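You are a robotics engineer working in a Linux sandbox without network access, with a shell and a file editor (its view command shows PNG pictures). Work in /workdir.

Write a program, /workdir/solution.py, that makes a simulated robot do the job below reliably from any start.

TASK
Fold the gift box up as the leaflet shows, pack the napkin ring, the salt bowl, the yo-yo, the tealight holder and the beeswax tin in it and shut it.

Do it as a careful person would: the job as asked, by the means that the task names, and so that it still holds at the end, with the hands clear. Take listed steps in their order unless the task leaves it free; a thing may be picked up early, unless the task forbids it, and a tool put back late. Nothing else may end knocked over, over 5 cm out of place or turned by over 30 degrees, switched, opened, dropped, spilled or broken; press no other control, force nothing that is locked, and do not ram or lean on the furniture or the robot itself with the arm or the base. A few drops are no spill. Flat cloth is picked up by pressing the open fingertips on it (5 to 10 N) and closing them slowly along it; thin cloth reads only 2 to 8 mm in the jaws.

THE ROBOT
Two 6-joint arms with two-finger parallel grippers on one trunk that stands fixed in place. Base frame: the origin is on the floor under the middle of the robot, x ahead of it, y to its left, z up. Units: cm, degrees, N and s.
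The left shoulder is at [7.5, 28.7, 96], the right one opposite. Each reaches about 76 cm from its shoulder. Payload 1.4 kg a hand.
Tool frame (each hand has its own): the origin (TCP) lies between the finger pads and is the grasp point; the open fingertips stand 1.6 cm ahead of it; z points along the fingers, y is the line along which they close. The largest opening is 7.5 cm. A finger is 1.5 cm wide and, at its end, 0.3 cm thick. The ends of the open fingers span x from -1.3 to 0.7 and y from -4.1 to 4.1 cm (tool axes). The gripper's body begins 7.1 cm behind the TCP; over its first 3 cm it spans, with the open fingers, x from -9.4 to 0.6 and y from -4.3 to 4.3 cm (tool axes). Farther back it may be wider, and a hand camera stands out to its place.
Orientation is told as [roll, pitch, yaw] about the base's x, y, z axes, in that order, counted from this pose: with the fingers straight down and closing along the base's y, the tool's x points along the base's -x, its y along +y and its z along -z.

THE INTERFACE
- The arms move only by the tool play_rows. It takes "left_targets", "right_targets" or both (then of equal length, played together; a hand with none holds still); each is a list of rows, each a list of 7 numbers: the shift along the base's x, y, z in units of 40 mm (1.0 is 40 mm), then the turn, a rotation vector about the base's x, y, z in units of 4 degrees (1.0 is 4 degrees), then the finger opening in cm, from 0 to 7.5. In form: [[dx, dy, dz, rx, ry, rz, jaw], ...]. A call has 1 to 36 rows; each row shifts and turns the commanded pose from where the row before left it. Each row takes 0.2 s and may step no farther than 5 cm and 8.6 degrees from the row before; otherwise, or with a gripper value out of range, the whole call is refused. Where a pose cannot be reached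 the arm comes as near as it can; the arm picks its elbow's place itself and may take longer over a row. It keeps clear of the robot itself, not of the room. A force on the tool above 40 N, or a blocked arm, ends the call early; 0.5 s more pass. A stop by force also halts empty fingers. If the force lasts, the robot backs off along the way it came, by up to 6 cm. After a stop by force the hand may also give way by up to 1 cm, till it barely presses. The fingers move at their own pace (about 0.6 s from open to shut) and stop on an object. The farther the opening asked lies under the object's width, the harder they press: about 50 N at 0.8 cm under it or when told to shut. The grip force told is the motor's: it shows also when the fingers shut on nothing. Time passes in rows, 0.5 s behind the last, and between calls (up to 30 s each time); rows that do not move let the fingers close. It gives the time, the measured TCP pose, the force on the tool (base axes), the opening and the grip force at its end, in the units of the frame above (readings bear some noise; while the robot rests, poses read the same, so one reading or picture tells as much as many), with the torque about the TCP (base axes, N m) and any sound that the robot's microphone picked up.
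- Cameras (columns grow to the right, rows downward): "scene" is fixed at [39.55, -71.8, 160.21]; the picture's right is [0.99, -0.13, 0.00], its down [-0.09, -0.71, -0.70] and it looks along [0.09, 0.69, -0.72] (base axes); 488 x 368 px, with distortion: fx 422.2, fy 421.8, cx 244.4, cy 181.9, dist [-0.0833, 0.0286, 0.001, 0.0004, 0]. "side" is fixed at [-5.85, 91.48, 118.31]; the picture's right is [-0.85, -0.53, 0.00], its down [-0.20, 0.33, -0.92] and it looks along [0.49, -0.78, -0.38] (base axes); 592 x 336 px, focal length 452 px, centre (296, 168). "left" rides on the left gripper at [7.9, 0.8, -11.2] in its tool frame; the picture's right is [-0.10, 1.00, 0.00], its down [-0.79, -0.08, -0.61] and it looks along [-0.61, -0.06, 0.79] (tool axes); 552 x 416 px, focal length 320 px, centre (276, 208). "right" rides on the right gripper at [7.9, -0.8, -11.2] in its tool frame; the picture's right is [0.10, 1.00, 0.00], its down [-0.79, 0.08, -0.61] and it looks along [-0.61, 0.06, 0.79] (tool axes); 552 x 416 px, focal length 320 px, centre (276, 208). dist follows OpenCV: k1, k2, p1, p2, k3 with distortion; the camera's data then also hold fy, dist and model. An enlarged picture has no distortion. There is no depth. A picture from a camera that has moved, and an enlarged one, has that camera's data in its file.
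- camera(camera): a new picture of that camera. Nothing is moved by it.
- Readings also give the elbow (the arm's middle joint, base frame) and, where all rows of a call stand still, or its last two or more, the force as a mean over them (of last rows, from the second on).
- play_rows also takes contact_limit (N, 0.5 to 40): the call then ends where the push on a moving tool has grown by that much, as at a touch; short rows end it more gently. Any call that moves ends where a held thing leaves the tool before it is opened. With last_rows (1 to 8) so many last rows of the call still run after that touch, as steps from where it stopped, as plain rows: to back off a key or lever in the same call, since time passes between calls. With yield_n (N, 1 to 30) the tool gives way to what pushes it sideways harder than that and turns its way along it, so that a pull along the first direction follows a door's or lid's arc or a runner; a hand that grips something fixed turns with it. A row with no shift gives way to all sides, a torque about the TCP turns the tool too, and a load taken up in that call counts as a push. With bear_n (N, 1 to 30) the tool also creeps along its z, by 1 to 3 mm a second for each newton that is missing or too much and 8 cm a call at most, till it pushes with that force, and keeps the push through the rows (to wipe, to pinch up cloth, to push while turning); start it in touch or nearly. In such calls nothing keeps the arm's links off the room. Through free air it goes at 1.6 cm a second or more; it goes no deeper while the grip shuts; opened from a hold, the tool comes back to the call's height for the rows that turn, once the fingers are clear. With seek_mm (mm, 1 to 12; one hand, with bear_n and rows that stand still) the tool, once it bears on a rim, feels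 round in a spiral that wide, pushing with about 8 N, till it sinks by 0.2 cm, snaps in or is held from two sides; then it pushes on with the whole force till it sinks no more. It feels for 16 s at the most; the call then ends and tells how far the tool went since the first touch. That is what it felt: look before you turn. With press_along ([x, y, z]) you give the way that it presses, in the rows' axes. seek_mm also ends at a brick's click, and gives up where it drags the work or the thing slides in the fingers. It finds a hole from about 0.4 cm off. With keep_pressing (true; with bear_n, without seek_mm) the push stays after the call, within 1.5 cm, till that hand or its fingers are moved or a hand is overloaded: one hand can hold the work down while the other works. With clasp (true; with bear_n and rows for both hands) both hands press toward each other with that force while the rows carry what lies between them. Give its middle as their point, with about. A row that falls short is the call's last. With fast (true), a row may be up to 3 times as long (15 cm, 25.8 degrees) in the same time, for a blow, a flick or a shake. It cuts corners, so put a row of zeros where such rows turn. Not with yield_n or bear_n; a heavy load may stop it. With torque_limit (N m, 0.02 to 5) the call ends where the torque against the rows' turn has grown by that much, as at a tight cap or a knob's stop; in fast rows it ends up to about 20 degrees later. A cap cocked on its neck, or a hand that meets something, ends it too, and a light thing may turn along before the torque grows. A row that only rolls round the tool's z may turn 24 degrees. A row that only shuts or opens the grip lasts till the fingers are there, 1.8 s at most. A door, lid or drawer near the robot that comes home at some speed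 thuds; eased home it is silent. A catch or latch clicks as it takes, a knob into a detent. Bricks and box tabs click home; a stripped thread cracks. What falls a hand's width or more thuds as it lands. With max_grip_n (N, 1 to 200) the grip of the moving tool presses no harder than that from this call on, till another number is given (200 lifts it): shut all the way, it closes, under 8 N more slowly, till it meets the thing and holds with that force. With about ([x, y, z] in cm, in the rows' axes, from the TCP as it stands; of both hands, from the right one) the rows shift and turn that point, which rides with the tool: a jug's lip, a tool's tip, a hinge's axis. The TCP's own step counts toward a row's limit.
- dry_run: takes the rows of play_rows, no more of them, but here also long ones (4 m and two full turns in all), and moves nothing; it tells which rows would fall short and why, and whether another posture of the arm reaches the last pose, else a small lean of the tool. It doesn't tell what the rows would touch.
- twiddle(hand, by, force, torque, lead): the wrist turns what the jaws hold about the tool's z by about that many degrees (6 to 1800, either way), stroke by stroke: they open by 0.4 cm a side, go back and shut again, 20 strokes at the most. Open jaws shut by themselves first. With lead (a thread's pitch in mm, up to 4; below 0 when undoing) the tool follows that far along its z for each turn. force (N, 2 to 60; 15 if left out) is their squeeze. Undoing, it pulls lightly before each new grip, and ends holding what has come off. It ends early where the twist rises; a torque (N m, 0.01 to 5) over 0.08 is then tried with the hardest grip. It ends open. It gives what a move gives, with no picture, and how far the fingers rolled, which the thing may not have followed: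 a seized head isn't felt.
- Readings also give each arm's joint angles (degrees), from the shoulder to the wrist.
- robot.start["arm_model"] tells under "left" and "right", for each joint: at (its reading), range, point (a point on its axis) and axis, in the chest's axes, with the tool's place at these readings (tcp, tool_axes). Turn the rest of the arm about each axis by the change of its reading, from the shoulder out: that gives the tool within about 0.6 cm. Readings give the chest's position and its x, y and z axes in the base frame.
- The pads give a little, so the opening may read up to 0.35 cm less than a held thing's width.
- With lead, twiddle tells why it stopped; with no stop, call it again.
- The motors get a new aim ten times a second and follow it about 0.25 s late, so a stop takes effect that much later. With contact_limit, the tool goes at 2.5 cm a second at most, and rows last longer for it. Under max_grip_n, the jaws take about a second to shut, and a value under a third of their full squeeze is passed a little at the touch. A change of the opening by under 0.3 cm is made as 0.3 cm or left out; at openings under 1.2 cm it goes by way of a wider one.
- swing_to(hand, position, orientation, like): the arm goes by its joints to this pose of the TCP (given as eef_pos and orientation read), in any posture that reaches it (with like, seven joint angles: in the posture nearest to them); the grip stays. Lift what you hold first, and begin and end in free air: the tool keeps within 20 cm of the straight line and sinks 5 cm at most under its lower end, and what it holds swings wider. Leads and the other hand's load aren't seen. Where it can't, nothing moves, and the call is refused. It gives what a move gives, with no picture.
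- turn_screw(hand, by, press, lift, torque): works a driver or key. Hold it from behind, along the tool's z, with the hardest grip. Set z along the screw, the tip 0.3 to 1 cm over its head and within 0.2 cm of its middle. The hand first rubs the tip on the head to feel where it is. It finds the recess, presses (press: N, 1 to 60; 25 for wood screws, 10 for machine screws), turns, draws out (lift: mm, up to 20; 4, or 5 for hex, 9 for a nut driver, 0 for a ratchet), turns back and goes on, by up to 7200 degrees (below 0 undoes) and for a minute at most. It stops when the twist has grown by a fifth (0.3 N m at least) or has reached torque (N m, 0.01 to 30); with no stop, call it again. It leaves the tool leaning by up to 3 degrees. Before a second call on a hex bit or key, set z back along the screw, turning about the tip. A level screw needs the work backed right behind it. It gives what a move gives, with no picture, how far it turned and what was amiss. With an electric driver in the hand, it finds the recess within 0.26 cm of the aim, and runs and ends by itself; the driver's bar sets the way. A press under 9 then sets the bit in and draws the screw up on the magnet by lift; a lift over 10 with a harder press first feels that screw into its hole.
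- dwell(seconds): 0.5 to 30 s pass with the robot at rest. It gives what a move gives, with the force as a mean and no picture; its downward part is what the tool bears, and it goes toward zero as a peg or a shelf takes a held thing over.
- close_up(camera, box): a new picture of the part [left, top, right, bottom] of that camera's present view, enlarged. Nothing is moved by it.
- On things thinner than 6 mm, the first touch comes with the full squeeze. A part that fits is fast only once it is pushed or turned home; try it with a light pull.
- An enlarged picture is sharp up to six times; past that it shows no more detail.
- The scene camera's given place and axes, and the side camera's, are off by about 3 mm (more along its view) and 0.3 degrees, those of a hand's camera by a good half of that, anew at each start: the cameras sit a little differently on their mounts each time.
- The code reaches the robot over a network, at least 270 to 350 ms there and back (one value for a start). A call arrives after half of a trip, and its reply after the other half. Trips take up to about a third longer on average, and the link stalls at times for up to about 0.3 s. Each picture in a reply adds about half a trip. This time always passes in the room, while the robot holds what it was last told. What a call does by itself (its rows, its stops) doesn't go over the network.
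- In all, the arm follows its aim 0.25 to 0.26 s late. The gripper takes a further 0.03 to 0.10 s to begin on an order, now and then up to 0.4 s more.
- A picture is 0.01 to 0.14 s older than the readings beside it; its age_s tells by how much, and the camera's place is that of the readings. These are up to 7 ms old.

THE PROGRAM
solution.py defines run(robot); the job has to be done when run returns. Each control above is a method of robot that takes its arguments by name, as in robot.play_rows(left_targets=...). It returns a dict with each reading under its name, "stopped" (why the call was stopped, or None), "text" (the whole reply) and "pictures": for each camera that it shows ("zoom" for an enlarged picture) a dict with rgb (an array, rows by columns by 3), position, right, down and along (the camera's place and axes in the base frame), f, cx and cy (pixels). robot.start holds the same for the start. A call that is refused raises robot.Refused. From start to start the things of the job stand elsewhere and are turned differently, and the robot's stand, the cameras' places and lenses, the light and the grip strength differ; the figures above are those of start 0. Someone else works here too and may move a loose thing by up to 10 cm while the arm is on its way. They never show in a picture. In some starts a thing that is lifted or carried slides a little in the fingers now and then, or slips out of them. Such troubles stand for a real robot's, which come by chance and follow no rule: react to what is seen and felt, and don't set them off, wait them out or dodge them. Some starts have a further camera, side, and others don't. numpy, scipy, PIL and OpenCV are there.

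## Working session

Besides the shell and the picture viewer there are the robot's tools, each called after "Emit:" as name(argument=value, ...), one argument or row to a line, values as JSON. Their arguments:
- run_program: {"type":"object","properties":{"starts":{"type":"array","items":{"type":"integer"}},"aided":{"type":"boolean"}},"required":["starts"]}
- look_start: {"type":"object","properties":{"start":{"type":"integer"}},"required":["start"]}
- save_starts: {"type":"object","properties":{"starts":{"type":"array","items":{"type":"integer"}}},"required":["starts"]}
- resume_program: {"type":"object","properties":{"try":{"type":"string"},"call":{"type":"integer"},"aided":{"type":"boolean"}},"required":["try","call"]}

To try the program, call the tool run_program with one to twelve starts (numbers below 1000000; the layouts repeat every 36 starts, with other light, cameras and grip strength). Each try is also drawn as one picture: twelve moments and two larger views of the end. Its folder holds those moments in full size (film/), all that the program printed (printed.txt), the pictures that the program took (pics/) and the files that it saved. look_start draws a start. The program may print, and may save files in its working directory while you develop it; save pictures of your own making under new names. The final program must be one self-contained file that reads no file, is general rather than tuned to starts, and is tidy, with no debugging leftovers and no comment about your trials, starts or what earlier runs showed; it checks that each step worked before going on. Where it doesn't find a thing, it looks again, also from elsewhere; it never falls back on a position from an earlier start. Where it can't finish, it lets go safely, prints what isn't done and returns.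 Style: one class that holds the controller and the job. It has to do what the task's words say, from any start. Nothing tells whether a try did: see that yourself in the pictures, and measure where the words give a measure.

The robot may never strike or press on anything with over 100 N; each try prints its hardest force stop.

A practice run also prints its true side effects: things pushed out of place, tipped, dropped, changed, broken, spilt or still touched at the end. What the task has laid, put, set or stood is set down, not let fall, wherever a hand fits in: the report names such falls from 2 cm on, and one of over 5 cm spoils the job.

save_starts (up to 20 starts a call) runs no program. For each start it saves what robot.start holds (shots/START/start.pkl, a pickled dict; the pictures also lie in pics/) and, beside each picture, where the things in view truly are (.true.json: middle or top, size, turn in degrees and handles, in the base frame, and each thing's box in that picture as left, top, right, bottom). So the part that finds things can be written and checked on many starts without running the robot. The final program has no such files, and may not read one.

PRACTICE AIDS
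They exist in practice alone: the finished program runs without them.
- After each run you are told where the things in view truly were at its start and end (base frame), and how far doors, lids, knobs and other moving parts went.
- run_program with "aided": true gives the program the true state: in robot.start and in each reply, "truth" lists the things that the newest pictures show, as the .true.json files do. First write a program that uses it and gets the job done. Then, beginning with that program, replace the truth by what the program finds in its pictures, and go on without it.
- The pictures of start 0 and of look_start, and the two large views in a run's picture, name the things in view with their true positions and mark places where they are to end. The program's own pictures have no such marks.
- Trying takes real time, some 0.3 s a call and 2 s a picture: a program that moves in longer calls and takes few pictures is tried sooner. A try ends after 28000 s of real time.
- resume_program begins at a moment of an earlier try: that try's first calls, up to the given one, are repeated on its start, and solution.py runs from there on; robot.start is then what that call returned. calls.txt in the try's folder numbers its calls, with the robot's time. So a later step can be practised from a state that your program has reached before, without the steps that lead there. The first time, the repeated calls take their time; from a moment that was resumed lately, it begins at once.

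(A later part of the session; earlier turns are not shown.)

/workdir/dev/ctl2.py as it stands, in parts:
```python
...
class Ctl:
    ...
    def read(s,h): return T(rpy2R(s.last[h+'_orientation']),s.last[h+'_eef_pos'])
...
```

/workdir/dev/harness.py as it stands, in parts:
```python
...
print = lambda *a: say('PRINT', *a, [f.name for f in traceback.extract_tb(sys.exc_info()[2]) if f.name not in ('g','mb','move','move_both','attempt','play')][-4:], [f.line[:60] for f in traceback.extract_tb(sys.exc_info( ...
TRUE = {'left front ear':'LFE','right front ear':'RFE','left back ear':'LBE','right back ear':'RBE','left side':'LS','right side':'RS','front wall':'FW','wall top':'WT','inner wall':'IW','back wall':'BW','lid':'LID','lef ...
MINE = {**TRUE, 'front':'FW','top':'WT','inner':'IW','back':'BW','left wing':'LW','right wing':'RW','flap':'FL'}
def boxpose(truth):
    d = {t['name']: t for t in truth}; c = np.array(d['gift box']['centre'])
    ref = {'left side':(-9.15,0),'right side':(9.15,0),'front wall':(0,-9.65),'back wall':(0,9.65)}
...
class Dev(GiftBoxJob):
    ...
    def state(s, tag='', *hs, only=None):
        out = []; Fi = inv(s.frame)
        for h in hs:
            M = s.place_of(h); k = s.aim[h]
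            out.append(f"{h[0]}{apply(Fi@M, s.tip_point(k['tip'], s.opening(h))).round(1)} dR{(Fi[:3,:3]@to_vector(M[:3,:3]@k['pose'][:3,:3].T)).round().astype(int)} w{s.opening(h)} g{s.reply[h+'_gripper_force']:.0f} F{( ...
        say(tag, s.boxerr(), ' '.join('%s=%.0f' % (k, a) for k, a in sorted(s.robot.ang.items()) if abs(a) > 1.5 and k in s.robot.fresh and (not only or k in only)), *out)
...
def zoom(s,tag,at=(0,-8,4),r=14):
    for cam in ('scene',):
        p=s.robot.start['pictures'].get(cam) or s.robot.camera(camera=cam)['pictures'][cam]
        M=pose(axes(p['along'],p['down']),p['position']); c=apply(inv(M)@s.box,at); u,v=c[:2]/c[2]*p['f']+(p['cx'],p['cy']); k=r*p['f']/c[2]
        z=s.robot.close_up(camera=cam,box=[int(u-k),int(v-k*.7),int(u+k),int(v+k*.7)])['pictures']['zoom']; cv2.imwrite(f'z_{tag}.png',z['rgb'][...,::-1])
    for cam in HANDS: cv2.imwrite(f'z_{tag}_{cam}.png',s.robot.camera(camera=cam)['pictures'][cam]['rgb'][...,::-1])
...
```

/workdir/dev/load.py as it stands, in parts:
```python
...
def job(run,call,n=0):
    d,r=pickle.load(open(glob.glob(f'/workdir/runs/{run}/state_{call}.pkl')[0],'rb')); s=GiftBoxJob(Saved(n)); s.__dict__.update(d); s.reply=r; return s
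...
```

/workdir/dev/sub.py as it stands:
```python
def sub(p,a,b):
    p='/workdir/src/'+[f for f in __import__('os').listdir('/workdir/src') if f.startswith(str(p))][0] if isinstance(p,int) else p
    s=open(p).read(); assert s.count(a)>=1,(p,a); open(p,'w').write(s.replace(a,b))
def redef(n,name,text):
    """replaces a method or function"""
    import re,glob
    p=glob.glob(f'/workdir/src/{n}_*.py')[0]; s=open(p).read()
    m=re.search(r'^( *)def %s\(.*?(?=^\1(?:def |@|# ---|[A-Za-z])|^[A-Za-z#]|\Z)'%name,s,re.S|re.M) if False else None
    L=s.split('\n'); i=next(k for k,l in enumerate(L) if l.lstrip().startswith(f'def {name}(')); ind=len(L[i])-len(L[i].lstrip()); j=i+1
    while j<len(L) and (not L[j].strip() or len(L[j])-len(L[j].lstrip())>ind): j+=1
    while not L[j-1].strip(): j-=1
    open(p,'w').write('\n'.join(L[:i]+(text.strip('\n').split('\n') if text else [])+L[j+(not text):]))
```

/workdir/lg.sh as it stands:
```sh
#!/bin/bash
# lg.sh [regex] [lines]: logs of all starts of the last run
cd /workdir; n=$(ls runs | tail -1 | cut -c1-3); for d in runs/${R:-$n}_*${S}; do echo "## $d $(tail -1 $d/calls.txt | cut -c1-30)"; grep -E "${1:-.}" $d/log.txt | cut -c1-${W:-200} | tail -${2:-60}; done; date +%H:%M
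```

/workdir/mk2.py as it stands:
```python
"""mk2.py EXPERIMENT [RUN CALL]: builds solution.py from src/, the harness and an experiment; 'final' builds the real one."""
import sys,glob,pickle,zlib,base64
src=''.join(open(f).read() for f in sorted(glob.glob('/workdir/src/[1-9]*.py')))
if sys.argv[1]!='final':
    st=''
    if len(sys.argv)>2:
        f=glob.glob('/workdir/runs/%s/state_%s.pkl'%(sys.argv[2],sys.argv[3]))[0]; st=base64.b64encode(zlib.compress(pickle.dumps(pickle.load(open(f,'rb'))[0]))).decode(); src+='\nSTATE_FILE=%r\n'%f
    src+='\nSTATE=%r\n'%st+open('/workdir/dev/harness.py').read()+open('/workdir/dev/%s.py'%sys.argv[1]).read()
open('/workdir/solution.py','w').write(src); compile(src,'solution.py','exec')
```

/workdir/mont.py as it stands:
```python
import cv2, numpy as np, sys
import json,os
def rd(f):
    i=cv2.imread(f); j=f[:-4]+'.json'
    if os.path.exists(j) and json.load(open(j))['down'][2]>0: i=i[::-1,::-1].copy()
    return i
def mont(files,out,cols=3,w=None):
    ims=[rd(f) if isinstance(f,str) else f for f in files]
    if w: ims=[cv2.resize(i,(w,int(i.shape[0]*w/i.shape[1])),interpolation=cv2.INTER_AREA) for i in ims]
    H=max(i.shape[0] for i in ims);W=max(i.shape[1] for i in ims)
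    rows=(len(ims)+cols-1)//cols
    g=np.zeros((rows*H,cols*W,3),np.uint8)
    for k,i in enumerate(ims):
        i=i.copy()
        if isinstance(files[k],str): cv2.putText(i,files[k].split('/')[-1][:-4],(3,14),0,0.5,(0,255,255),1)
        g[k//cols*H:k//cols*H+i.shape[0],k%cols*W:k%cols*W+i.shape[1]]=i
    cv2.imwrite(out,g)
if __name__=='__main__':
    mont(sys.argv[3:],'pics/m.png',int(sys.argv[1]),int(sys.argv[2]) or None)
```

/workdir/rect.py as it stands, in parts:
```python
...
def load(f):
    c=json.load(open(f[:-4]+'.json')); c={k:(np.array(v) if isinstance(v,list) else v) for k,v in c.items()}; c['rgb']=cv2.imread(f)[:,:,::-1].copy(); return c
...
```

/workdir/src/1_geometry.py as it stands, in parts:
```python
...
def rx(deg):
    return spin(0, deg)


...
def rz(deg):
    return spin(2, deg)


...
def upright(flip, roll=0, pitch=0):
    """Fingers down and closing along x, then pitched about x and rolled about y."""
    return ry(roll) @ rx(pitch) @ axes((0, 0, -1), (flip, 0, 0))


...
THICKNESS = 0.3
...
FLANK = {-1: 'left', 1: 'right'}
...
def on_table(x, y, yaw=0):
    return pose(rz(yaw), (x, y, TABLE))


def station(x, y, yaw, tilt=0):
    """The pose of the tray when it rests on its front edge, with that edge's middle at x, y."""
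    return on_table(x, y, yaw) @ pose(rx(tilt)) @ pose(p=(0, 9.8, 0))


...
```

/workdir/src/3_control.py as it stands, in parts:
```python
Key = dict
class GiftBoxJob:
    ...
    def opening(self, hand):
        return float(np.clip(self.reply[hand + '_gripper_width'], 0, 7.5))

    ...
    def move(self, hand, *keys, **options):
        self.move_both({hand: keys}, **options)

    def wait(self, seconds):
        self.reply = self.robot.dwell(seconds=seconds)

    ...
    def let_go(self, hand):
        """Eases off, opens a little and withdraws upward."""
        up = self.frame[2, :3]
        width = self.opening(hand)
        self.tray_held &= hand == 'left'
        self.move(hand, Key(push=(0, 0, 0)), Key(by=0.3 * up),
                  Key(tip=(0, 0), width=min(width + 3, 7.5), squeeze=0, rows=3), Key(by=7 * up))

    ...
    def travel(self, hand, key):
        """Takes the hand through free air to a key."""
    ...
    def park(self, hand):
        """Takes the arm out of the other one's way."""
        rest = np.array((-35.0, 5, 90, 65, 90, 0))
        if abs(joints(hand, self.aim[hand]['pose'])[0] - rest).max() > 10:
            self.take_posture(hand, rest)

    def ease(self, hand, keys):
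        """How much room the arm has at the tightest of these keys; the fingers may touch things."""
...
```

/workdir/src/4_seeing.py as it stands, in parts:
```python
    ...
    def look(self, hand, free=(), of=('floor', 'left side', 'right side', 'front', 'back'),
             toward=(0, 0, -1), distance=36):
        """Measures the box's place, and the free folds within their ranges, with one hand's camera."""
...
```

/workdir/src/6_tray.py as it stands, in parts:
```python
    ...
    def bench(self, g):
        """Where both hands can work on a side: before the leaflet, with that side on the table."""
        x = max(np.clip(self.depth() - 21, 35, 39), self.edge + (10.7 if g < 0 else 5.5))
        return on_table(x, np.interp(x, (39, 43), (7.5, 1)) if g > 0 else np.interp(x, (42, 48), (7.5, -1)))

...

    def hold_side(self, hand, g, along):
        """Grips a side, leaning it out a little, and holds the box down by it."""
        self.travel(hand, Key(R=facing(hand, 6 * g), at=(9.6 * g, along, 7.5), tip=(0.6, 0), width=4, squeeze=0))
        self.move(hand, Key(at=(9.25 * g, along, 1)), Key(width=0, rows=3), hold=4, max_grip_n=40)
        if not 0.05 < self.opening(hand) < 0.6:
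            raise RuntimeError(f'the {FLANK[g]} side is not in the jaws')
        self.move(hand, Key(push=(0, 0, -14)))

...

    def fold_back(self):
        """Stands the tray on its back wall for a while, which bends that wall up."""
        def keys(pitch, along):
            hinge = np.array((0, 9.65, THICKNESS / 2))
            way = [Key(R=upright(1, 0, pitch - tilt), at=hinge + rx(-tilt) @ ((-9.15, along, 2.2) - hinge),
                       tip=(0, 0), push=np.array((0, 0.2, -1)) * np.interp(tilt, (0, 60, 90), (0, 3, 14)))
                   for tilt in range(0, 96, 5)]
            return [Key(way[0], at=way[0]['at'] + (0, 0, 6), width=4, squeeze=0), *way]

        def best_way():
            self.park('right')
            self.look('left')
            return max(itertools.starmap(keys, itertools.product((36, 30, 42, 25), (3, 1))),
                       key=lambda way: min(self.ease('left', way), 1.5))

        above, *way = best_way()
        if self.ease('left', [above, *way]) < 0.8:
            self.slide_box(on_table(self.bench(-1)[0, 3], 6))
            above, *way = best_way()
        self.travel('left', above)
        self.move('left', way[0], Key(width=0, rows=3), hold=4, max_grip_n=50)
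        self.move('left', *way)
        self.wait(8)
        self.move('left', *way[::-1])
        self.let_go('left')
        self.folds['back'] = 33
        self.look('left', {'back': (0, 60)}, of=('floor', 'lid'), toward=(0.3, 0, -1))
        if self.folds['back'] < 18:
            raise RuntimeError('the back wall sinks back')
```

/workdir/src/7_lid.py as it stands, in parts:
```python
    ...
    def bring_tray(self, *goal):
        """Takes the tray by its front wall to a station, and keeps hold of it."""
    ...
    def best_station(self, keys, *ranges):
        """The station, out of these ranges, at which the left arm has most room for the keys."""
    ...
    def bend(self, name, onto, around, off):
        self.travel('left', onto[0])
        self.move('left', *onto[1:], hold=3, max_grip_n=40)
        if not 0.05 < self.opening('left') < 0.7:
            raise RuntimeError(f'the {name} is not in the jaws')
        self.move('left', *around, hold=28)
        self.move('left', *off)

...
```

View /workdir/runs/104_start0/film.png

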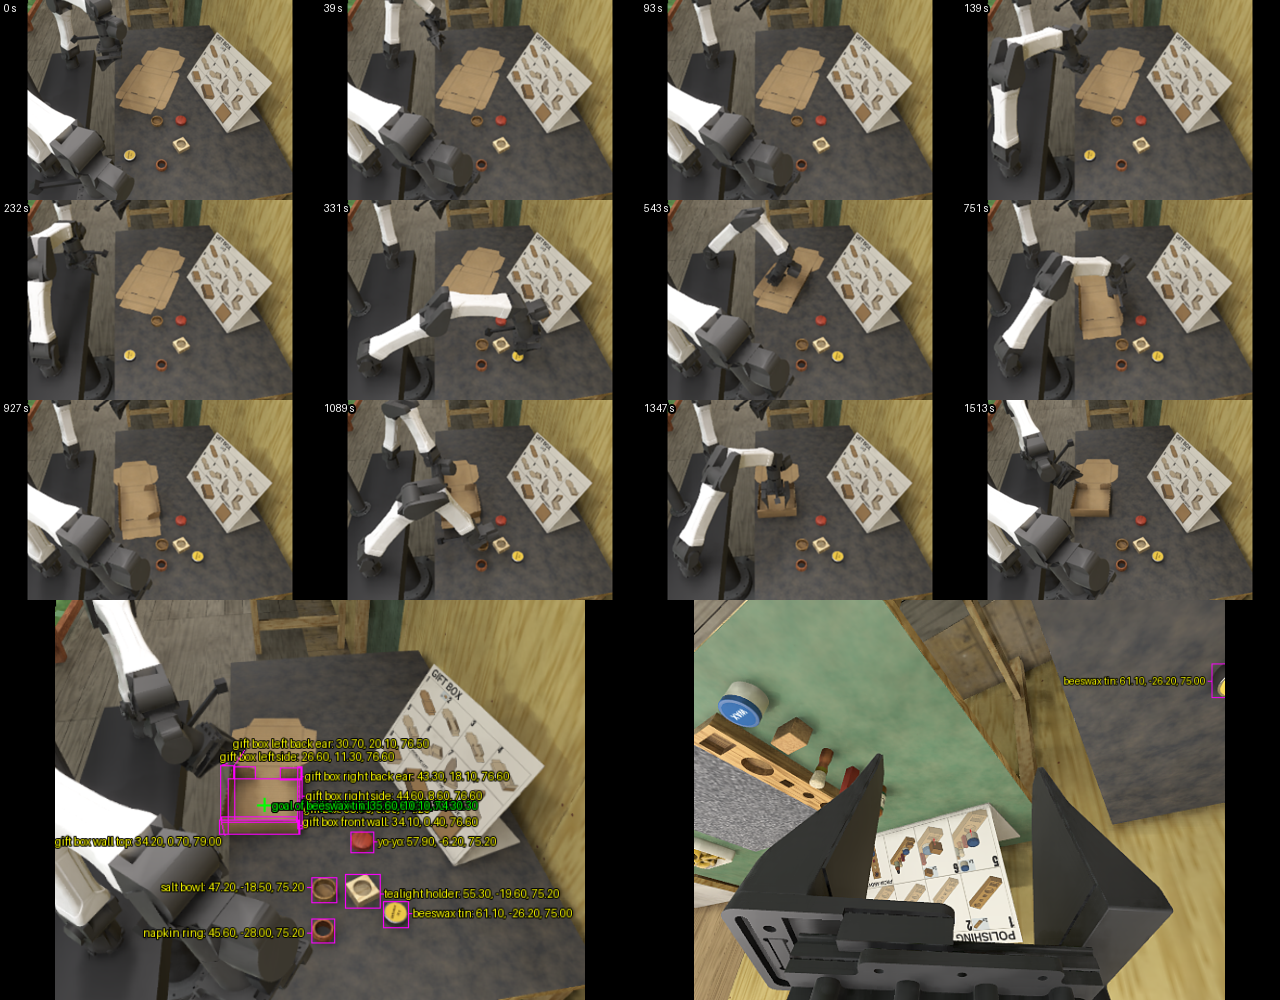

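```bash
cd /workdir; cat > /tmp/t1.py <<'EOF'
exec(open('/workdir/dev/load.py').read())
import re as R_
for n in (0,9,3,6,8,1,11,12,13,2,34,4):
    t=open(f'/workdir/runs/104_start{n}/log.txt').read()
    m=R_.search(r'== folding the front wall call (\d+)',t) or R_.search(r'== folding the left back ear call (\d+)',t)
    s=job(f'104_start{n}',int(m[1]),n)
    def keys(pitch, along):
            hinge = np.array((0, 9.65, THICKNESS / 2))
            way = [Key(R=upright(1, 0, pitch - tilt), at=hinge + rx(-tilt) @ ((-9.15, along, 2.2) - hinge),
                       tip=(0, 0), push=np.array((0, 0.2, -1)) * np.interp(tilt, (0, 60, 90), (0, 3, 14)))
                   for tilt in range(0, 96, 5)]
            return [Key(way[0], at=way[0]['at'] + (0, 0, 6), width=4, squeeze=0), *way]
    b=max(itertools.product((36, 30, 42, 25), (3, 1)),key=lambda w:min(s.ease('left',keys(*w)),1.5))
    m=R_.search(r'== folding the left wing call (\d+)',t)
    g=job(f'104_start{n}',int(m[1]),n).reply['right_gripper_force'] if m else None
    print(n,s.box[:2,3].round(1),b,round(s.ease('left',keys(*b)),1),'grip',g,'L',s.error['left'][[10,11,12,16,17,18]].round(2),'R',s.error['right'][[10,11,12,16,17,18]].round(2), s.robot.start['chest position'] if 'chest position' in s.robot.start else '')
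EOF
python3 /tmp/t1.py;  grep -H "^crease_side 1" runs/104_*/log.txt | cut -c10-110
```

```text
0 [39.1  9.4] (42, 3) 1.2 grip None L [-0.46 -0.24 -0.2  -0.05 -0.21 -0.17] R [-0.2   0.36 -0.25  0.02 -0.16 -0.22] [-0.01, -0.0, 96.0]
9 [38.9 10. ] (36, 3) 2.1 grip None L [-0.13  0.11 -0.15  0.1  -0.04  0.06] R [-1.44 -0.19  0.04  0.06 -0.02  0.17] [-0.0, 0.0, 95.98]
3 [39.   9.7] (36, 3) 1.5 grip 50.8 L [ 0.98 -0.31 -0.38 -0.04  0.18  0.03] R [-0.75  0.09 -0.12  0.03 -0.04  0.14] [0.01, -0.02, 96.01]
6 [39.2  7.6] (36, 3) 2.0 grip None L [ 0.24  0.1  -0.28 -0.08 -0.08  0.24] R [-0.78 -0.25 -0.48 -0.01  0.02  0.28] [-0.01, 0.0, 96.01]
8 [35.3  7.7] (36, 3) 2.1 grip None L [ 1.08 -0.11 -0.27 -0.17 -0.2  -0.12] R [-1.45 -0.04  0.26  0.13  0.04  0.26] [-0.01, -0.0, 96.0]
1 [39.1  7.4] (36, 3) 2.4 grip 50.9 L [ 1.03  0.1  -0.55 -0.05  0.12  0.18] R [-0.88 -0.11 -0.33 -0.06  0.06 -0.06] [-0.01, 0.01, 95.99]
11 [39.5  7.8] (30, 3) 1.7 grip 43.4 L [-0.88  0.12 -0.26 -0.09 -0.01 -0.23] R [ 0.48 -0.22 -0.46  0.22 -0.1  -0.16] [-0.03, 0.02, 96.02]
12 [39.5  7.9] (36, 3) 1.7 grip 42.7 L [-0.2  -0.07 -0.25 -0.02 -0.06  0.14] R [ 0.38  0.17 -0.56  0.02  0.07  0.06] [0.0, -0.01, 96.01]
13 [37.7  7.8] (36, 3) 1.7 grip 49.7 L [-0.53 -0.07  0.07 -0.14 -0.03 -0.26] R [ 0.44  0.17 -0.34  0.05 -0.   -0.16] [-0.02, -0.01, 95.99]
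2 [37.7  8. ] (36, 3) 1.9 grip 42.8 L [-0.51  0.02 -0.36  0.07  0.1   0.18] R [-0.1   0.01 -0.52 -0.05 -0.12  0.01] [-0.0, 0.02, 95.99]
34 [35.   7.6] (36, 3) 2.1 grip 52.2 L [-0.22  0.02 -0.02  0.08  0.02  0.19] R [ 0.58 -0.01 -0.1   0.14  0.12  0.24] [0.01, 0.01, 96.0]
4 [39.9  7.8] (30, 3) 2.2 grip 49.9 L [-0.78  0.18 -0.07  0.02  0.13  0.11] R [ 0.26 -0.13 -0.22  0.02 -0.13  0.4 ] [-0.01, -0.0, 96.0]
start0/log.txt:crease_side 1 137w4.0F9 82w3.9F2
start1/log.txt:crease_side 1 137w3.9F9 82w3.9F1
start11/log.txt:crease_side 1 139w4.0F10 82w4.0F2
start12/log.txt:crease_side 1 139w4.0F11 82w4.0F0
start13/log.txt:crease_side 1 138w4.0F10 82w4.0F1
start2/log.txt:crease_side 1 137w4.0F10 81w4.0F4
start3/log.txt:crease_side 1 137w4.0F10 81w4.0F5
start34/log.txt:crease_side 1 139w4.0F11 82w4.0F0
start4/log.txt:crease_side 1 137w3.9F10 81w3.9F4
start6/log.txt:crease_side 1 137w4.0F11 81w4.0F4
start8/log.txt:crease_side 1 137w4.0F11 81w4.0F3
start9/log.txt:crease_side 1 137w4.0F10 81w3.9F2
```

```bash
cd /workdir; cat > dev/g3.py <<'EOF'
def probe(s,h,R,at):
    s.travel(h,Key(R=R,at=np.add(at,(0,0,8)),tip=(0,0),width=0,squeeze=0)); s.move(h,Key(at=np.add(at,(0,0,1.5))))
    s.move(h,Key(at=np.add(at,(0,0,-1.2)),speed=0.2)); s.state('probe',h,only=('BW',)); s.move(h,Key(by=(0,0,9)))
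def experiment(robot):
    s=Dev(robot); only=('BW','LID','LS')
    s.park('left'); s.look('right'); probe(s,'right',rz(90)@upright(1),(0,-4,0.3)); s.park('right'); s.look('left'); probe(s,'left',upright(1,0,0),(-3,0,0.3))
    def keys(pitch, along, z, step):
            hinge = np.array((0, 9.65, THICKNESS / 2))
            way = [Key(R=upright(1, 0, pitch - tilt), at=hinge + rx(-tilt) @ ((-9.15, along, z) - hinge),
                       tip=(0, 0), push=np.array((0, 0.2, -1)) * np.interp(tilt, (0, 60, 90), (0, 3, 14)))
                   for tilt in range(0, 61, step)]
            return [Key(way[0], at=way[0]['at'] + (0, 0, 8.2-z), width=4, squeeze=0), *way]
    for z in (2.2,0.8):
        s.look('left'); above,*way=keys(36,3,z,10); s.travel('left',above)
        s.move('left', way[0], Key(width=0, rows=3), hold=4, max_grip_n=50)
        for i,k in enumerate(way):
            s.move('left',k); s.state('z%.1f t%d'%(z,10*i),'left',only=only)
            if i in (0,2,4): zoom(s,'%d_%d'%(z,i),(0,5,5),18)
        s.move('left',*way[::-1]); s.let_go('left')
EOF
python3 mk2.py g3 104_start0 421 && python3 mock2.py 0 | tail -3
```

```text
z2.2 t0 err0.8,-0.2,0.5 LS=90 l[-9.3  2.9  1.9] dR[0 0 0] w0.2 g0 F[0 0 0]
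Error KeyError('zoom') [('zoom', 2049)]
mock 0 calls 22 time 1424
```

Emit:
resume_program(
  try="104_start0",
  call=421,
  aided=true,
)

```text
start 0: the program ran to its end; ended at 1465 s after 47 calls; force stops 0; side effects: gift box left side is still touched; gift box roll is still touched; picture: runs/105_start0/film.png
truly, at the start (base frame, cm): gift box middle [45.5, 22.0, 74.1], turned -27.0 degrees; napkin ring middle [45.6, -28.0, 75.2], turned -80.0 degrees; gift box inside top [45.6, 22.1, 74.3], turned -27.0 degrees; salt bowl middle [46.6, -5.3, 75.2], turned -37.0 degrees; yo-yo middle [57.9, -6.2, 75.2], turned -117.0 degrees; tealight holder middle [55.3, -19.6, 75.2], turned 21.0 degrees; beeswax tin middle [33.1, -21.8, 75.0], turned 81.0 degrees; gift box left front ear middle [29.7, 16.2, 74.1], turned to -0.0 degrees (shut 90.0, open 0.0); gift box inner wall middle [37.6, 6.2, 74.1], turned to 0.0 degrees (shut 90.0, open 0.0); gift box wall top middle [38.8, 8.6, 74.1], turned to -0.0 degrees (shut 90.0, open 0.0); gift box front wall middle [40.1, 11.1, 74.1], turned to -0.0 degrees (shut 90.0, open 0.0); gift box left side middle [35.2, 27.2, 74.1], turned to 0.0 degrees (shut 90.0, open 0.0); gift box right front ear middle [50.4, 5.8, 74.1], turned to -0.0 degrees (shut 90.0, open 0.0); gift box right side middle [55.9, 16.7, 74.1], turned to 0.0 degrees (shut 90.0, open 0.0); gift box left back ear middle [40.6, 38.0, 74.1], turned to 0.0 degrees (shut 90.0, open 0.0); gift box back wall middle [51.0, 32.8, 74.1], turned to -0.0 degrees (shut 90.0, open 0.0)
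truly, at the end (base frame, cm): gift box middle [38.0, 9.0, 74.2], turned -3.0 degrees; napkin ring middle [45.6, -28.0, 75.2], turned -80.0 degrees; gift box inside top [38.0, 9.2, 74.4], turned -3.0 degrees; salt bowl middle [47.2, -18.5, 75.2], turned -51.0 degrees; yo-yo middle [57.9, -6.2, 75.2], turned -117.0 degrees; tealight holder middle [55.3, -19.6, 75.2], turned 21.0 degrees; beeswax tin middle [61.1, -26.2, 75.0], turned 65.0 degrees; gift box left side middle [28.8, 9.5, 76.7], turned to 89.3 degrees (shut 90.0, open 0.0); gift box left back ear middle [32.1, 18.7, 76.7], turned to 89.8 degrees (shut 90.0, open 0.0); gift box left front ear middle [31.2, 0.0, 76.7], turned to 89.6 degrees (shut 90.0, open 0.0); gift box back wall middle [38.7, 21.1, 74.5], turned to 7.2 degrees (shut 90.0, open 0.0); gift box wall top middle [37.5, -0.3, 79.1], turned to 90.8 degrees (shut 90.0, open 0.0); gift box inner wall middle [37.5, 0.1, 76.7], turned to 88.4 degrees (shut 90.0, open 0.0); gift box front wall middle [37.5, -0.6, 76.7], turned to 89.4 degrees (shut 90.0, open 0.0); gift box right back ear middle [44.9, 17.9, 76.7], turned to 92.2 degrees (shut 90.0, open 0.0); gift box right side middle [47.2, 8.5, 76.6], turned to 89.3 degrees (shut 90.0, open 0.0)
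truly, parts that move: gift box left front ear turns from 90 (shut) to 0 (open) degrees: -0 at the start, -14 to 151.4 on the way, 89.6 at the end; gift box inner wall turns from 90 (shut) to 0 (open) degrees: 0 at the start, 0 to 109.9 on the way, 88.4 at the end; gift box wall top turns from 90 (shut) to 0 (open) degrees: -0 at the start, -0 to 97.1 on the way, 90.8 at the end; gift box front wall turns from 90 (shut) to 0 (open) degrees: -0 at the start, -0 to 91.3 on the way, 89.4 at the end; gift box left side turns from 90 (shut) to 0 (open) degrees: 0 at the start, 0 to 141.2 on the way, 89.3 at the end; gift box right front ear turns from 90 (shut) to 0 (open) degrees: -0 at the start, -5.7 to 152.9 on the way, 89.6 at the end; gift box right side turns from 90 (shut) to 0 (open) degrees: 0 at the start, 0 to 137.2 on the way, 89.3 at the end; gift box left back ear turns from 90 (shut) to 0 (open) degrees: 0 at the start, -13.9 to 154.5 on the way, 89.8 at the end
```

```bash
cd /workdir; ./lg.sh; d=runs/$(ls runs | tail -1); python3 mont.py 3 520 $d/z_2_?.png $d/z_2_?_left.png
```

```text
## runs/105_start0 468 1464.4 s play_rows
 look 424 r 1.00 (39.3,9.4,-3) err1.1,-0.0,0.2 
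probe err1.1,-0.0,0.2  r[-0.2 -3.9  0.3] dR[0 0 0] w0.0 g13 F[ 1 -1  7]
 look 432 l 1.00 (39.2,9.4,-3) err1.0,0.0,0.2 
probe err1.0,0.0,0.3  l[-3.2  0.   0.5] dR[0 0 0] w0.0 g0 F[-3  1  9]
 look 439 l 1.00 (39.1,9.4,-3) err1.0,-0.0,0.2 
z2.2 t0 err0.6,0.0,-1.1 LS=89 l[-9.2  3.   4.7] dR[ 1 -1  0] w0.26 g50 F[-1  1 13]
z2.2 t10 err1.1,-1.1,2.1 BW=5 LS=90 l[-9.4  5.   5.2] dR[ 5  0 -1] w0.2 g50 F[ 1 -4  5]
z2.2 t20 err1.1,-1.3,2.2 BW=13 LS=90 l[-9.4  5.7  5.9] dR[ 5  0 -1] w0.2 g50 F[ 0 -3  7]
z2.2 t30 err0.9,-1.6,1.4 BW=18 LS=90 l[-9.3  6.3  6.4] dR[ 4  0 -1] w0.2 g50 F[ 0 -2  7]
z2.2 t40 err0.9,-2.1,1.2 BW=25 LS=90 l[-9.2  7.1  6.9] dR[ 4 -1  0] w0.2 g50 F[ 0 -2  8]
z2.2 t50 err0.8,-2.7,1.2 BW=32 LS=90 l[-9.2  7.9  7.3] dR[ 3 -1  0] w0.2 g51 F[ 0 -1  8]
z2.2 t60 err0.8,-3.2,0.8 BW=37 LS=90 l[-9.1  8.6  7.5] dR[2 0 0] w0.2 g50 F[-2  0  7]
 look 465 l 0.99 (38.7,9.6,-3) err1.1,0.1,0.4 
   > 468 stopped in row 1 (left hand): the arm was blocked; the commanded pose is now the measured one
Error RuntimeError('stopped in row 1 (left hand): the arm was blocked') [('move', 795), ('move_both', 788), ('play', 772)]
04:17
```

View /workdir/pics/m.png

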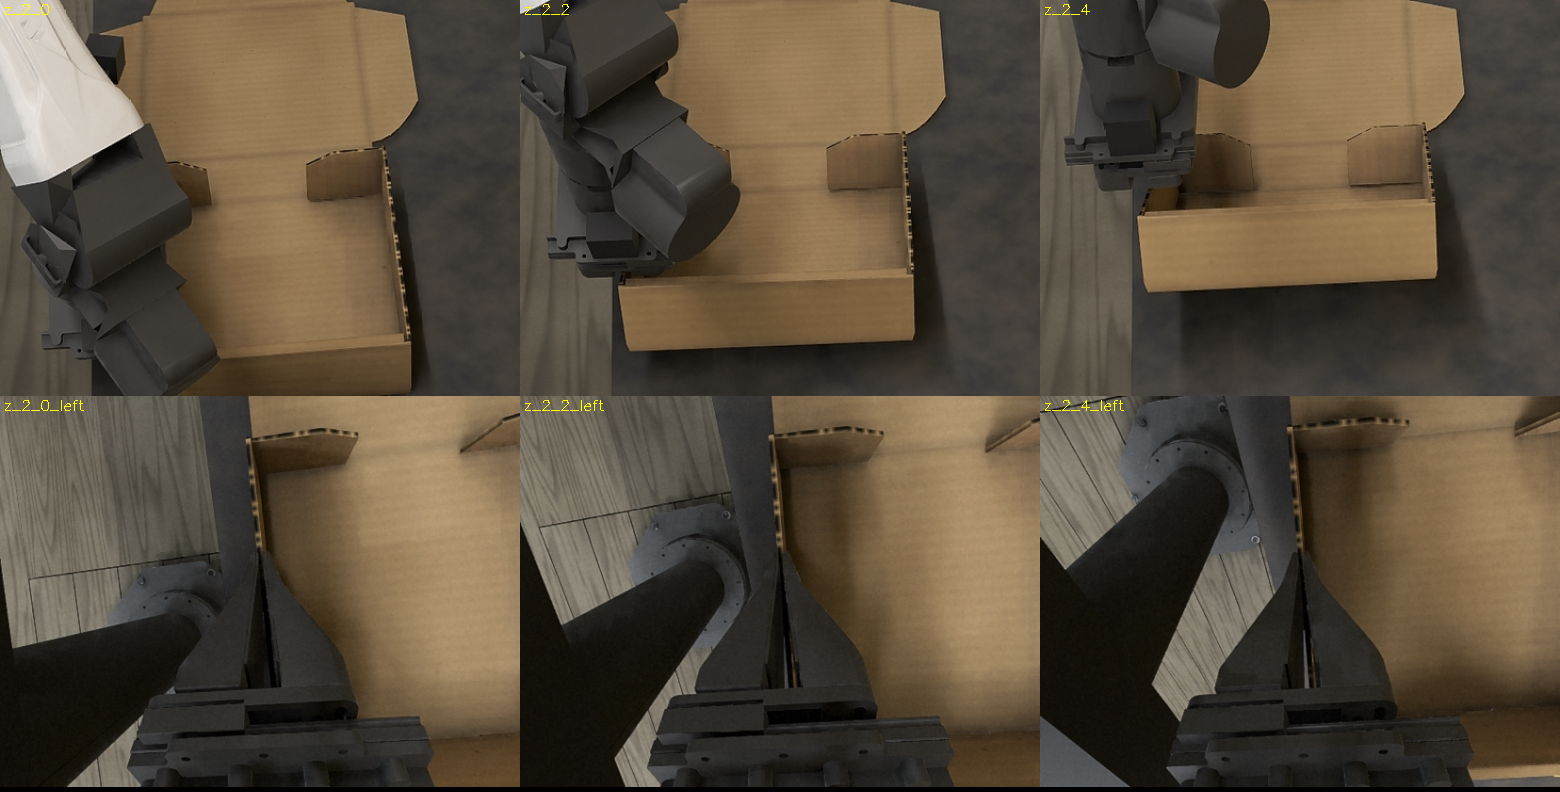

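```bash
cd /workdir; cat > /tmp/t1.py <<'EOF'
exec(open('/workdir/dev/load.py').read())
s=job('104_start0',421,0); s.backdrop[:,0]+=30
def keys(flip,pitch, along,top=95):
            hinge = np.array((0, 9.65, THICKNESS / 2))
            way = [Key(R=upright(flip, 0, pitch - tilt), at=hinge + rx(-tilt) @ ((-9.15, along, 2) - hinge),
                       tip=(0, 0), push=np.array((0, 0.2, -1)) * np.interp(tilt, (0, 60, 90), (0, 3, 14)))
                   for tilt in range(0, top+1, 5)]
            return [Key(way[0], at=way[0]['at'] + (0, 0, 6), width=4, squeeze=0), *way]
for b in ((35,7.6,0),(35,10,0),(39,7.6,0),(39,10,-4),(42,7.5,0),(47.5,0,0),(47.5,6,0)):
    s.frame=s.box=on_table(*b)
    print(b)
    for flip,ps in ((1,(10,15,20,24)),(-1,(25,30,36,42,50))):
        print('   ',flip,*[' %d:'%p+'/'.join('%.1f'%s.ease('left',keys(flip,p,a)) for a in (3,0,-3)) for p in ps])
EOF
python3 /tmp/t1.py
```

```text
(35, 7.6, 0)
    1  10:-12.1/-12.2/-12.3  15:-8.6/-8.8/-9.0  20:-5.2/-5.5/-5.8  24:-2.7/-3.1/-3.4
    -1  25:-6.0/-6.8/-7.5  30:-6.8/-7.5/-8.2  36:-7.7/-8.3/-8.9  42:-8.6/-9.2/-9.7  50:-9.8/-10.3/-10.7
(35, 10, 0)
    1  10:-12.9/-13.0/-13.1  15:-10.3/-10.4/-10.5  20:-7.6/-7.7/-7.9  24:-5.4/-5.7/-5.9
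    -1  25:-5.2/-6.2/-7.0  30:-6.1/-6.9/-7.6  36:-7.1/-7.8/-8.5  42:-8.0/-8.7/-9.3  50:-9.4/-9.9/-10.3
(39, 7.6, 0)
    1  10:-11.5/-11.6/-11.7  15:-7.5/-7.7/-8.0  20:-3.9/-4.2/-4.5  24:-1.5/-1.8/-2.1
    -1  25:-4.7/-5.6/-6.3  30:-5.5/-6.3/-7.0  36:-6.5/-7.2/-7.8  42:-7.4/-8.1/-8.6  50:-8.8/-9.3/-9.8
(39, 10, -4)
    1  10:-12.9/-13.0/-13.0  15:-10.2/-10.3/-10.4  20:-7.6/-7.8/-7.9  24:-5.7/-5.8/-6.0
    -1  25:-2.7/-3.7/-4.7  30:-3.6/-4.6/-5.5  36:-4.7/-5.6/-6.4  42:-5.8/-6.7/-7.4  50:-7.4/-8.1/-8.7
(42, 7.5, 0)
    1  10:-10.9/-11.1/-11.2  15:-6.6/-6.9/-7.1  20:-2.9/-3.3/-3.6  24:-0.1/-0.4/-0.7
    -1  25:-3.9/-4.8/-5.5  30:-4.7/-5.5/-6.2  36:-5.7/-6.4/-7.1  42:-6.7/-7.4/-7.9  50:-8.1/-8.7/-9.2
(47.5, 0, 0)
    1  10:-2.4/0.2/-2.5  15:-1.2/-1.4/-6.0  20:-0.7/-4.9/-9.6  24:-1.9/-7.7/-12.5
    -1  25:-4.6/-5.2/-5.8  30:-5.2/-5.9/-7.4  36:-6.1/-6.7/-11.8  42:-7.0/-11.5/-16.3  50:-12.5/-17.4/-22.4
(47.5, 6, 0)
    1  10:-8.8/-9.1/-9.3  15:-3.4/-3.8/-4.1  20:0.1/0.3/-0.7  24:1.0/0.0/-1.9
    -1  25:-3.0/-3.8/-4.6  30:-3.8/-4.5/-5.2  36:-4.7/-5.5/-6.1  42:-5.8/-6.4/-7.0  50:-7.2/-7.8/-12.5
```

```bash
cd /workdir; sed -i '/^for b in/,$d' /tmp/t1.py; cat >> /tmp/t1.py <<'EOF'
for x in (41,43,48.5):
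  for y in (-9,-6,-3):
    for yaw in (5,10,15,20):
        s.frame=s.box=station(x,y,yaw)
        print(x,y,yaw,*[' %d:'%p+'/'.join('%.1f'%s.ease('left',keys(1,p,a)) for a in (4,1)) for p in (10,15,20)])
EOF
python3 /tmp/t1.py
```

```text
41 -9 5  10:-3.4/-0.4  15:-2.2/0.8  20:-0.9/0.5
41 -9 10  10:-6.7/-4.1  15:-2.2/0.8  20:-0.9/-0.2
41 -9 15  10:-12.4/-10.6  15:-7.7/-4.5  20:-2.7/-1.2
41 -9 20  10:-16.7/-15.9  15:-13.3/-10.9  20:-8.7/-4.3
41 -6 5  10:-3.4/-0.4  15:-2.2/0.8  20:-0.9/2.0
41 -6 10  10:-3.4/-0.4  15:-2.2/0.8  20:-0.9/1.5
41 -6 15  10:-10.7/-8.2  15:-4.5/-0.4  20:-0.9/-0.9
41 -6 20  10:-17.1/-16.3  15:-13.2/-10.5  20:-8.2/-2.8
41 -3 5  10:-7.9/-8.3  15:-1.8/-2.4  20:-0.9/1.9
41 -3 10  10:-3.4/-0.6  15:-2.2/0.8  20:-0.9/2.0
41 -3 15  10:-3.4/-0.4  15:-2.2/0.0  20:-0.9/-0.4
41 -3 20  10:-15.1/-13.4  15:-9.5/-4.7  20:-3.5/-1.7
43 -9 5  10:-3.4/-0.4  15:-2.2/0.8  20:-0.9/-0.2
43 -9 10  10:-4.6/-2.2  15:-2.2/0.8  20:-0.9/-1.2
43 -9 15  10:-10.0/-7.9  15:-5.2/-2.1  20:-0.9/-1.3
43 -9 20  10:-14.0/-12.6  15:-10.2/-7.5  20:-5.7/-3.1
43 -6 5  10:-3.4/-0.4  15:-2.2/0.8  20:-0.9/1.6
43 -6 10  10:-3.4/-0.4  15:-2.2/0.8  20:-0.9/0.9
43 -6 15  10:-8.2/-5.7  15:-2.0/0.8  20:-0.9/0.1
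43 -6 20  10:-14.2/-12.6  15:-9.7/-6.5  20:-4.6/-1.6
43 -3 5  10:-7.0/-7.5  15:-2.2/-1.4  20:-0.9/2.0
43 -3 10  10:-3.4/-0.4  15:-2.2/0.8  20:-0.9/2.0
43 -3 15  10:-3.4/-0.4  15:-2.2/0.8  20:-0.9/1.6
43 -3 20  10:-12.2/-9.9  15:-6.2/-1.7  20:-0.9/-1.2
48.5 -9 5  10:-3.4/-0.4  15:-2.2/-1.4  20:-0.9/-4.9
48.5 -9 10  10:-3.4/-0.4  15:-2.2/-2.0  20:-1.8/-6.6
48.5 -9 15  10:-4.8/-2.9  15:-2.2/-4.2  20:-2.0/-8.4
48.5 -9 20  10:-8.1/-6.3  15:-4.1/-5.8  20:-4.5/-10.1
48.5 -6 5  10:-3.4/-0.4  15:-2.2/0.8  20:-0.9/-0.9
48.5 -6 10  10:-3.4/-0.4  15:-2.2/0.4  20:-0.9/-2.2
48.5 -6 15  10:-3.2/-0.4  15:-2.2/-0.4  20:-0.9/-3.2
48.5 -6 20  10:-7.8/-5.8  15:-3.1/-1.5  20:-1.1/-5.5
48.5 -3 5  10:-4.5/-5.1  15:-2.2/0.8  20:-0.9/1.1
48.5 -3 10  10:-3.4/-0.4  15:-2.2/0.8  20:-0.9/0.3
48.5 -3 15  10:-3.4/-0.4  15:-2.2/0.8  20:-0.9/-0.6
48.5 -3 20  10:-6.2/-3.9  15:-2.2/0.8  20:-0.9/-1.6
```

```bash
cd /workdir; cat > /tmp/e1.py <<'EOF'
exec(open('/workdir/dev/sub.py').read())
redef(6,'fold_back','''
    def fold_back(self):
        """Stands the tray on its back wall for a while, which bends that wall up."""
        hinge = np.array((0, 9.65, THICKNESS / 2))
        way = [Key(R=upright(1, 0, 20 - tilt), at=hinge + rx(-tilt) @ ((-9.15, 1, 2) - hinge), tip=(0, 0),
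                   push=np.array((0, 0.2, -1)) * np.interp(tilt, (0, 60, 90), (0, 2, 12)), turn=3)
               for tilt in np.linspace(0, 93, 17)]
        above = Key(way[0], at=(-9.15, 1, 8), width=4, squeeze=0)
        self.park('left')
        self.bring_tray(*self.best_station([above, *way], self.bench(-1)[0, 3] + np.array((1, 3)),
                                           (-3, -4.5, -1.5, -6), (5, 8, 11), [0]))
        self.let_go('right')
        self.park('right')
        self.look('left')
        self.travel('left', above)
        self.move('left', Key(way[0], speed=1), Key(width=0, rows=3), hold=4, max_grip_n=50)
        self.check_grip('left', 'left side')
        self.move('left', *way)
        self.wait(8)
        self.move('left', *way[::-1])
        self.let_go('left')
        self.folds['back'] = 33
        self.look('left', {'back': (0, 60)}, of=('floor', 'lid'), toward=(0.3, 0, -1))
        if self.folds['back'] < 18:
            raise RuntimeError('the back wall sinks back')
''')
sub(6,"""        if not 0.05 < self.opening(hand) < 0.6:
            raise RuntimeError(f'the {FLANK[g]} side is not in the jaws')
""","""        self.check_grip(hand, f'{FLANK[g]} side')
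""")
sub(7,"""        if not 0.05 < self.opening('left') < 0.7:
            raise RuntimeError(f'the {name} is not in the jaws')
""","""        self.check_grip('left', name)
""")
sub(6,"""    def hold_side(self""","""    def check_grip(self, hand, name):
        if not 0.05 < self.opening(hand) < 0.7:
            raise RuntimeError(f'the {name} is not in the jaws')

    def hold_side(self""")
EOF
python3 /tmp/e1.py; for n in 9 11 1; do echo "## $n"; sed -n '/== finding the gifts/,/== raising/p' runs/104_start$n/log.txt | grep -v "^PRINT\|^transfer" | sed 's/the force on the tool passed its limit at//; s/(the readings.*//; s/; the commanded.*//; s/ err[-0-9.,]*//' | cut -c1-100 | awk '/^ look/{l=$0; sub(/^ look [0-9]+ [lr] [^(]*/,"",l); next} {print $0, l; l=""}' | head -48; done
```

```text
## 9
== finding the gifts call 130 t 270 cpu 13 
   > 143 stopped in row 13 (right hand): the arm was blocked 
   > resync right 
== making room call 166 t 353 cpu 17 
   > 167 stopped in row 14 (right hand): the arm was blocked 
stroke -1 left -1 0 30 14  
stroke -1 left -1 0 30 14 6w0.0F0 6w0.0F2 (46.0,18.2,-1) LS=5/6
stroke -1 left -1 0 30 18 19w0.0F0 19w0.0F1 (46.8,18.3,-0) LS=21/19
stroke -1 left -1 0 30 11 20w0.0F1 20w0.0F1 (47.9,18.4,1) LS=22/20
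stroke -1 left -1 0 30 11 30w0.0F1 30w0.0F3 (49.2,18.5,1) LS=31/30
draw_nearer  
   > 222 stopped in row 5 (left hand): the arm was blocked (hand on something outside) (41.1,18.5,1) 
stroke -1 left -1 3 30 11 29w7.5F0 29w7.5F22 
   > 237 stopped in row 5 (left hand): the arm was blocked (hand on something outside) (40.9,18.5,1) RS=1/0
stroke -1 left -1 3 30 11 30w7.5F1 30w7.5F24 
   > 253 stopped in row 5 (left hand): the arm was blocked (hand on something outside) (40.7,18.4,1) RS=1/0
stroke -1 left 1 0 30 11 30w7.4F1 30w7.4F23 
stroke -1 left 1 0 30 11 31w0.0F2 31w0.0F2 (42.2,18.7,3) LS=33/31
stroke -1 left -1 3 30 11 62w0.1F1 62w0.1F2 (42.6,18.8,3) LS=64/62
stroke 1 left 1 0 30 14 0w0.0F1 0w0.0F1 (43.6,18.7,4) RS=1/0
stroke 1 left 1 0 30 18 0w0.0F1 0w0.0F1 (44.1,18.7,4) RS=1/0
stroke 1 left 1 0 30 11 1w0.1F0 1w0.1F1 (44.7,18.6,5) RS=2/1
stroke 1 left 1 0 30 14 1w0.0F2 1w0.0F2 (45.2,18.6,5) RS=3/1
stroke 1 left 1 0 30 18 8w0.0F0 8w0.0F2 (45.4,18.6,5) RS=10/8
stroke 1 left 1 0 46 11 9w0.0F1 9w0.0F1 (45.3,18.6,5) RS=11/9
stroke 1 left 1 0 46 14 9w0.0F1 9w0.0F1 (44.6,18.6,4) RS=11/9
stroke 1 left 1 0 46 18 11w0.0F0 11w0.0F1 (44.1,18.5,4) RS=13/11
stroke 1 left 1 0 46 11 11w0.0F1 11w0.0F0 (43.5,18.5,4) RS=13/11
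stroke 1 left 1 0 46 11 12w0.0F1 12w0.0F1 (42.9,18.4,3) RS=14/12
stroke 1 left 1 0 46 11 11w0.1F2 11w0.1F1 (42.4,18.4,3) RS=13/11
stroke 1 left 1 0 46 11 11w0.0F1 11w0.0F1 (41.7,18.3,3) RS=12/11
stroke 1 left 1 0 46 11 13w0.0F1 13w0.0F1 (41.1,18.2,3) RS=14/13
stroke 1 left 1 0 46 11 12w0.0F1 12w0.0F1 (40.6,18.2,3) RS=13/12
stroke 1 left 1 0 46 11 13w0.0F1 13w0.0F1 (40.0,18.1,2) RS=14/13
stroke 1 left 1 0 46 11 12w0.0F1 12w0.0F1 (39.4,18.2,2) RS=13/12
stroke 1 left 1 0 46 11 14w0.0F0 14w0.0F1 (38.9,18.1,2) RS=16/14
   > 440 stopped in row 6 (left hand):  40 N  
stroke 1 left 1 0 46 11 14w7.4F23 14w6.1F18 
stroke 1 left 1 0 46 11 10w0.0F2 10w0.0F0 (37.7,18.0,2) RS=11/10
stroke 1 left 1 0 46 14 10w0.0F1 10w0.0F1 (37.2,18.0,1) RS=8/10
stroke 1 left 1 0 46 18 30w0.0F0 30w0.0F2 (36.8,17.9,1) RS=34/30
   > 483 stopped in row 7 (left hand):  40 N  
stroke 1 left 1 0 46 11 30w7.4F24 31w5.9F19 
   > resync left 
stroke 1 left 1 0 46 11 46w0.1F1 46w0.1F1 (34.9,18.0,1) RS=50/46
stroke 1 left 1 0 46 11 76w0.0F1 76w0.0F1 (35.2,17.9,1) RS=79/76
== raising the sides call 514 t 1476 cpu 47 
## 11
== finding the gifts call 112 t 239 cpu 12 
== making room call 157 t 355 cpu 15 
stroke 1 left 1 0 30 14 8w0.0F0 8w0.0F1 (41.2,20.3,1) RS=8/8
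stroke 1 left 1 0 46 18 29w0.0F2 29w0.0F3 (40.4,20.4,1) RS=31/29
   > 180 stopped in row 10 (left hand):  40 N  
stroke 1 left 1 0 46 11 29w7.4F21 29w6.1F18 
stroke 1 left 1 0 46 11 47w0.0F1 47w0.0F1 (38.2,20.6,-0) RS=50/47
stroke 1 left 1 0 46 11 77w0.0F1 77w0.0F1 (38.3,20.6,-0) RS=79/77
stroke -1 left 1 0 30 14 0w0.1F1 0w0.1F1 (38.1,20.7,-0) LS=-1/0
stroke -1 left 1 0 30 18 0w0.0F0 0w0.0F2 (37.7,20.5,-1) LS=-1/0
stroke -1 left 1 0 30 11 14w0.0F1 14w0.0F1 (38.0,20.6,-0) LS=16/14
   > 241 stopped in row 14 (left hand):  40 N  
stroke -1 left 1 0 30 11 14w7.5F24 14w6.5F24 
   > resync left (39.3,20.4,1) 
stroke -1 left 1 0 30 11 34w0.0F1 34w0.0F1 (40.7,20.8,3) LS=37/34
   > 266 stopped in row 5 (left hand): the arm was blocked (hand on something outside) 
stroke -1 left -1 0 30 11 34w7.5F1 34w7.5F23 
   > 280 stopped in row 12 (left hand): the arm was blocked (hand on something outside) (40.5,20.7,2) RS=78/76
stroke -1 left -1 0 30 11 34w7.5F1 
   > resync left 
   > 296 stopped in row 5 (left hand): the arm was blocked (hand on something outside) (40.4,20.7,2) RS=78/76
stroke -1 left -1 0 30 11 34w7.5F1 34w7.5F25 
   > 310 stopped in row 12 (left hand): the arm was blocked (hand on something outside) (40.1,20.6,2) RS=78/76
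stroke -1 left -1 0 30 11 34w7.5F1 
   > resync left 
   > 326 stopped in row 5 (left hand): the arm was blocked (hand on something outside) (40.1,20.5,2) RS=77/76
stroke -1 left -1 0 30 11 34w7.5F1 34w7.5F23 
stroke -1 left 1 0 30 11 36w0.0F0 36w0.0F1 (40.9,20.6,2) LS=38/36
   > 351 stopped in row 12 (left hand): the arm was blocked (hand on something outside) 
stroke -1 left -1 0 30 11 36w7.5F0 
   > resync left 
stroke -1 left -1 0 30 11 64w0.0F2 64w0.0F1 (41.4,20.9,3) LS=66/64
== raising the sides call 373 t 1027 cpu 38 
## 1
== finding the gifts call 116 t 262 cpu 13 
== making room call 172 t 398 cpu 17 
stroke 1 left 1 0 30 14 5w0.0F2 5w0.0F0 (41.4,18.0,4) RS=5/5
   > 186 stopped in row 13 (left hand):  40 N  
stroke 1 left 1 0 30 18 5w7.4F23 5w6.6F20 
   > resync left 
   > 203 stopped in row 11 (left hand):  40 N  (40.4,18.2,3) RS=18/18
stroke 1 left 1 0 46 11 18w7.4F18 18w6.4F16 
   > resync left 
   > 220 stopped in row 9 (left hand):  40 N  (39.3,18.2,3) RS=27/27
stroke 1 left 1 0 46 11 27w7.5F18 28w6.0F16 
   > resync left (38.0,18.3,3) 
stroke 1 left 1 0 46 11 46w0.1F1 46w0.1F1 (36.8,18.2,4) RS=49/46
stroke 1 left 1 0 46 11 76w0.0F1 76w0.0F1 (36.9,18.4,4) RS=79/76
   > 254 left hand out of reach, approached as far as the arm can: row 12 (row 12: the arm would mee 
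stroke -1 left 1 0 30 14 0w7.5F1 
   > 255 left hand out of reach, approached as far as the arm can: row 1 (row 1: the arm would meet  
   > resync left 
   > 270 left hand out of reach, approached as far as the arm can: row 12 (row 12: the arm would mee (36.6,18.2,3) RS=78/76
stroke -1 left 1 0 30 14 0w7.5F1 
   > 271 left hand out of reach, approached as far as the arm can: row 1 (row 1: the arm would meet  
   > resync left 
   > 286 left hand out of reach, approached as far as the arm can: row 12 (row 12: the arm would mee (36.3,18.2,3) RS=78/76
stroke -1 left 1 -3 30 14 0w7.5F1 
   > 287 left hand out of reach, approached as far as the arm can: row 1 (row 1: the arm would meet  
   > resync left 
   > 302 left hand out of reach, approached as far as the arm can: row 12 (row 12: the arm would mee (36.2,18.1,3) RS=78/76
stroke -1 left 1 -6 30 14 0w7.5F1 
   > 303 left hand out of reach, approached as far as the arm can: row 1 (row 1: the arm would meet  
   > resync left 
slide_box 0/82w0.2F2 (37.6,13.9,8) RS=79/76
stroke -1 left 1 -6 30 14 14w0.0F1 14w0.0F2 (37.0,13.9,7) LS=16/14
stroke -1 left 1 0 46 11 22w0.0F1 22w0.0F1 (38.2,14.0,8) LS=24/22
   > 344 stopped in row 11 (left hand):  40 N  
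stroke -1 left 1 0 38 11 22w7.4F19 23w6.8F18 
stroke -1 left 1 6 38 11 39w0.1F1 39w0.1F1 (41.2,14.7,10) LS=41/39
stroke -1 left 1 0 30 11 62w0.0F1 62w0.0F1 (41.8,14.8,10) LS=65/62
== raising the sides call 374 t 1031 cpu 39 
```

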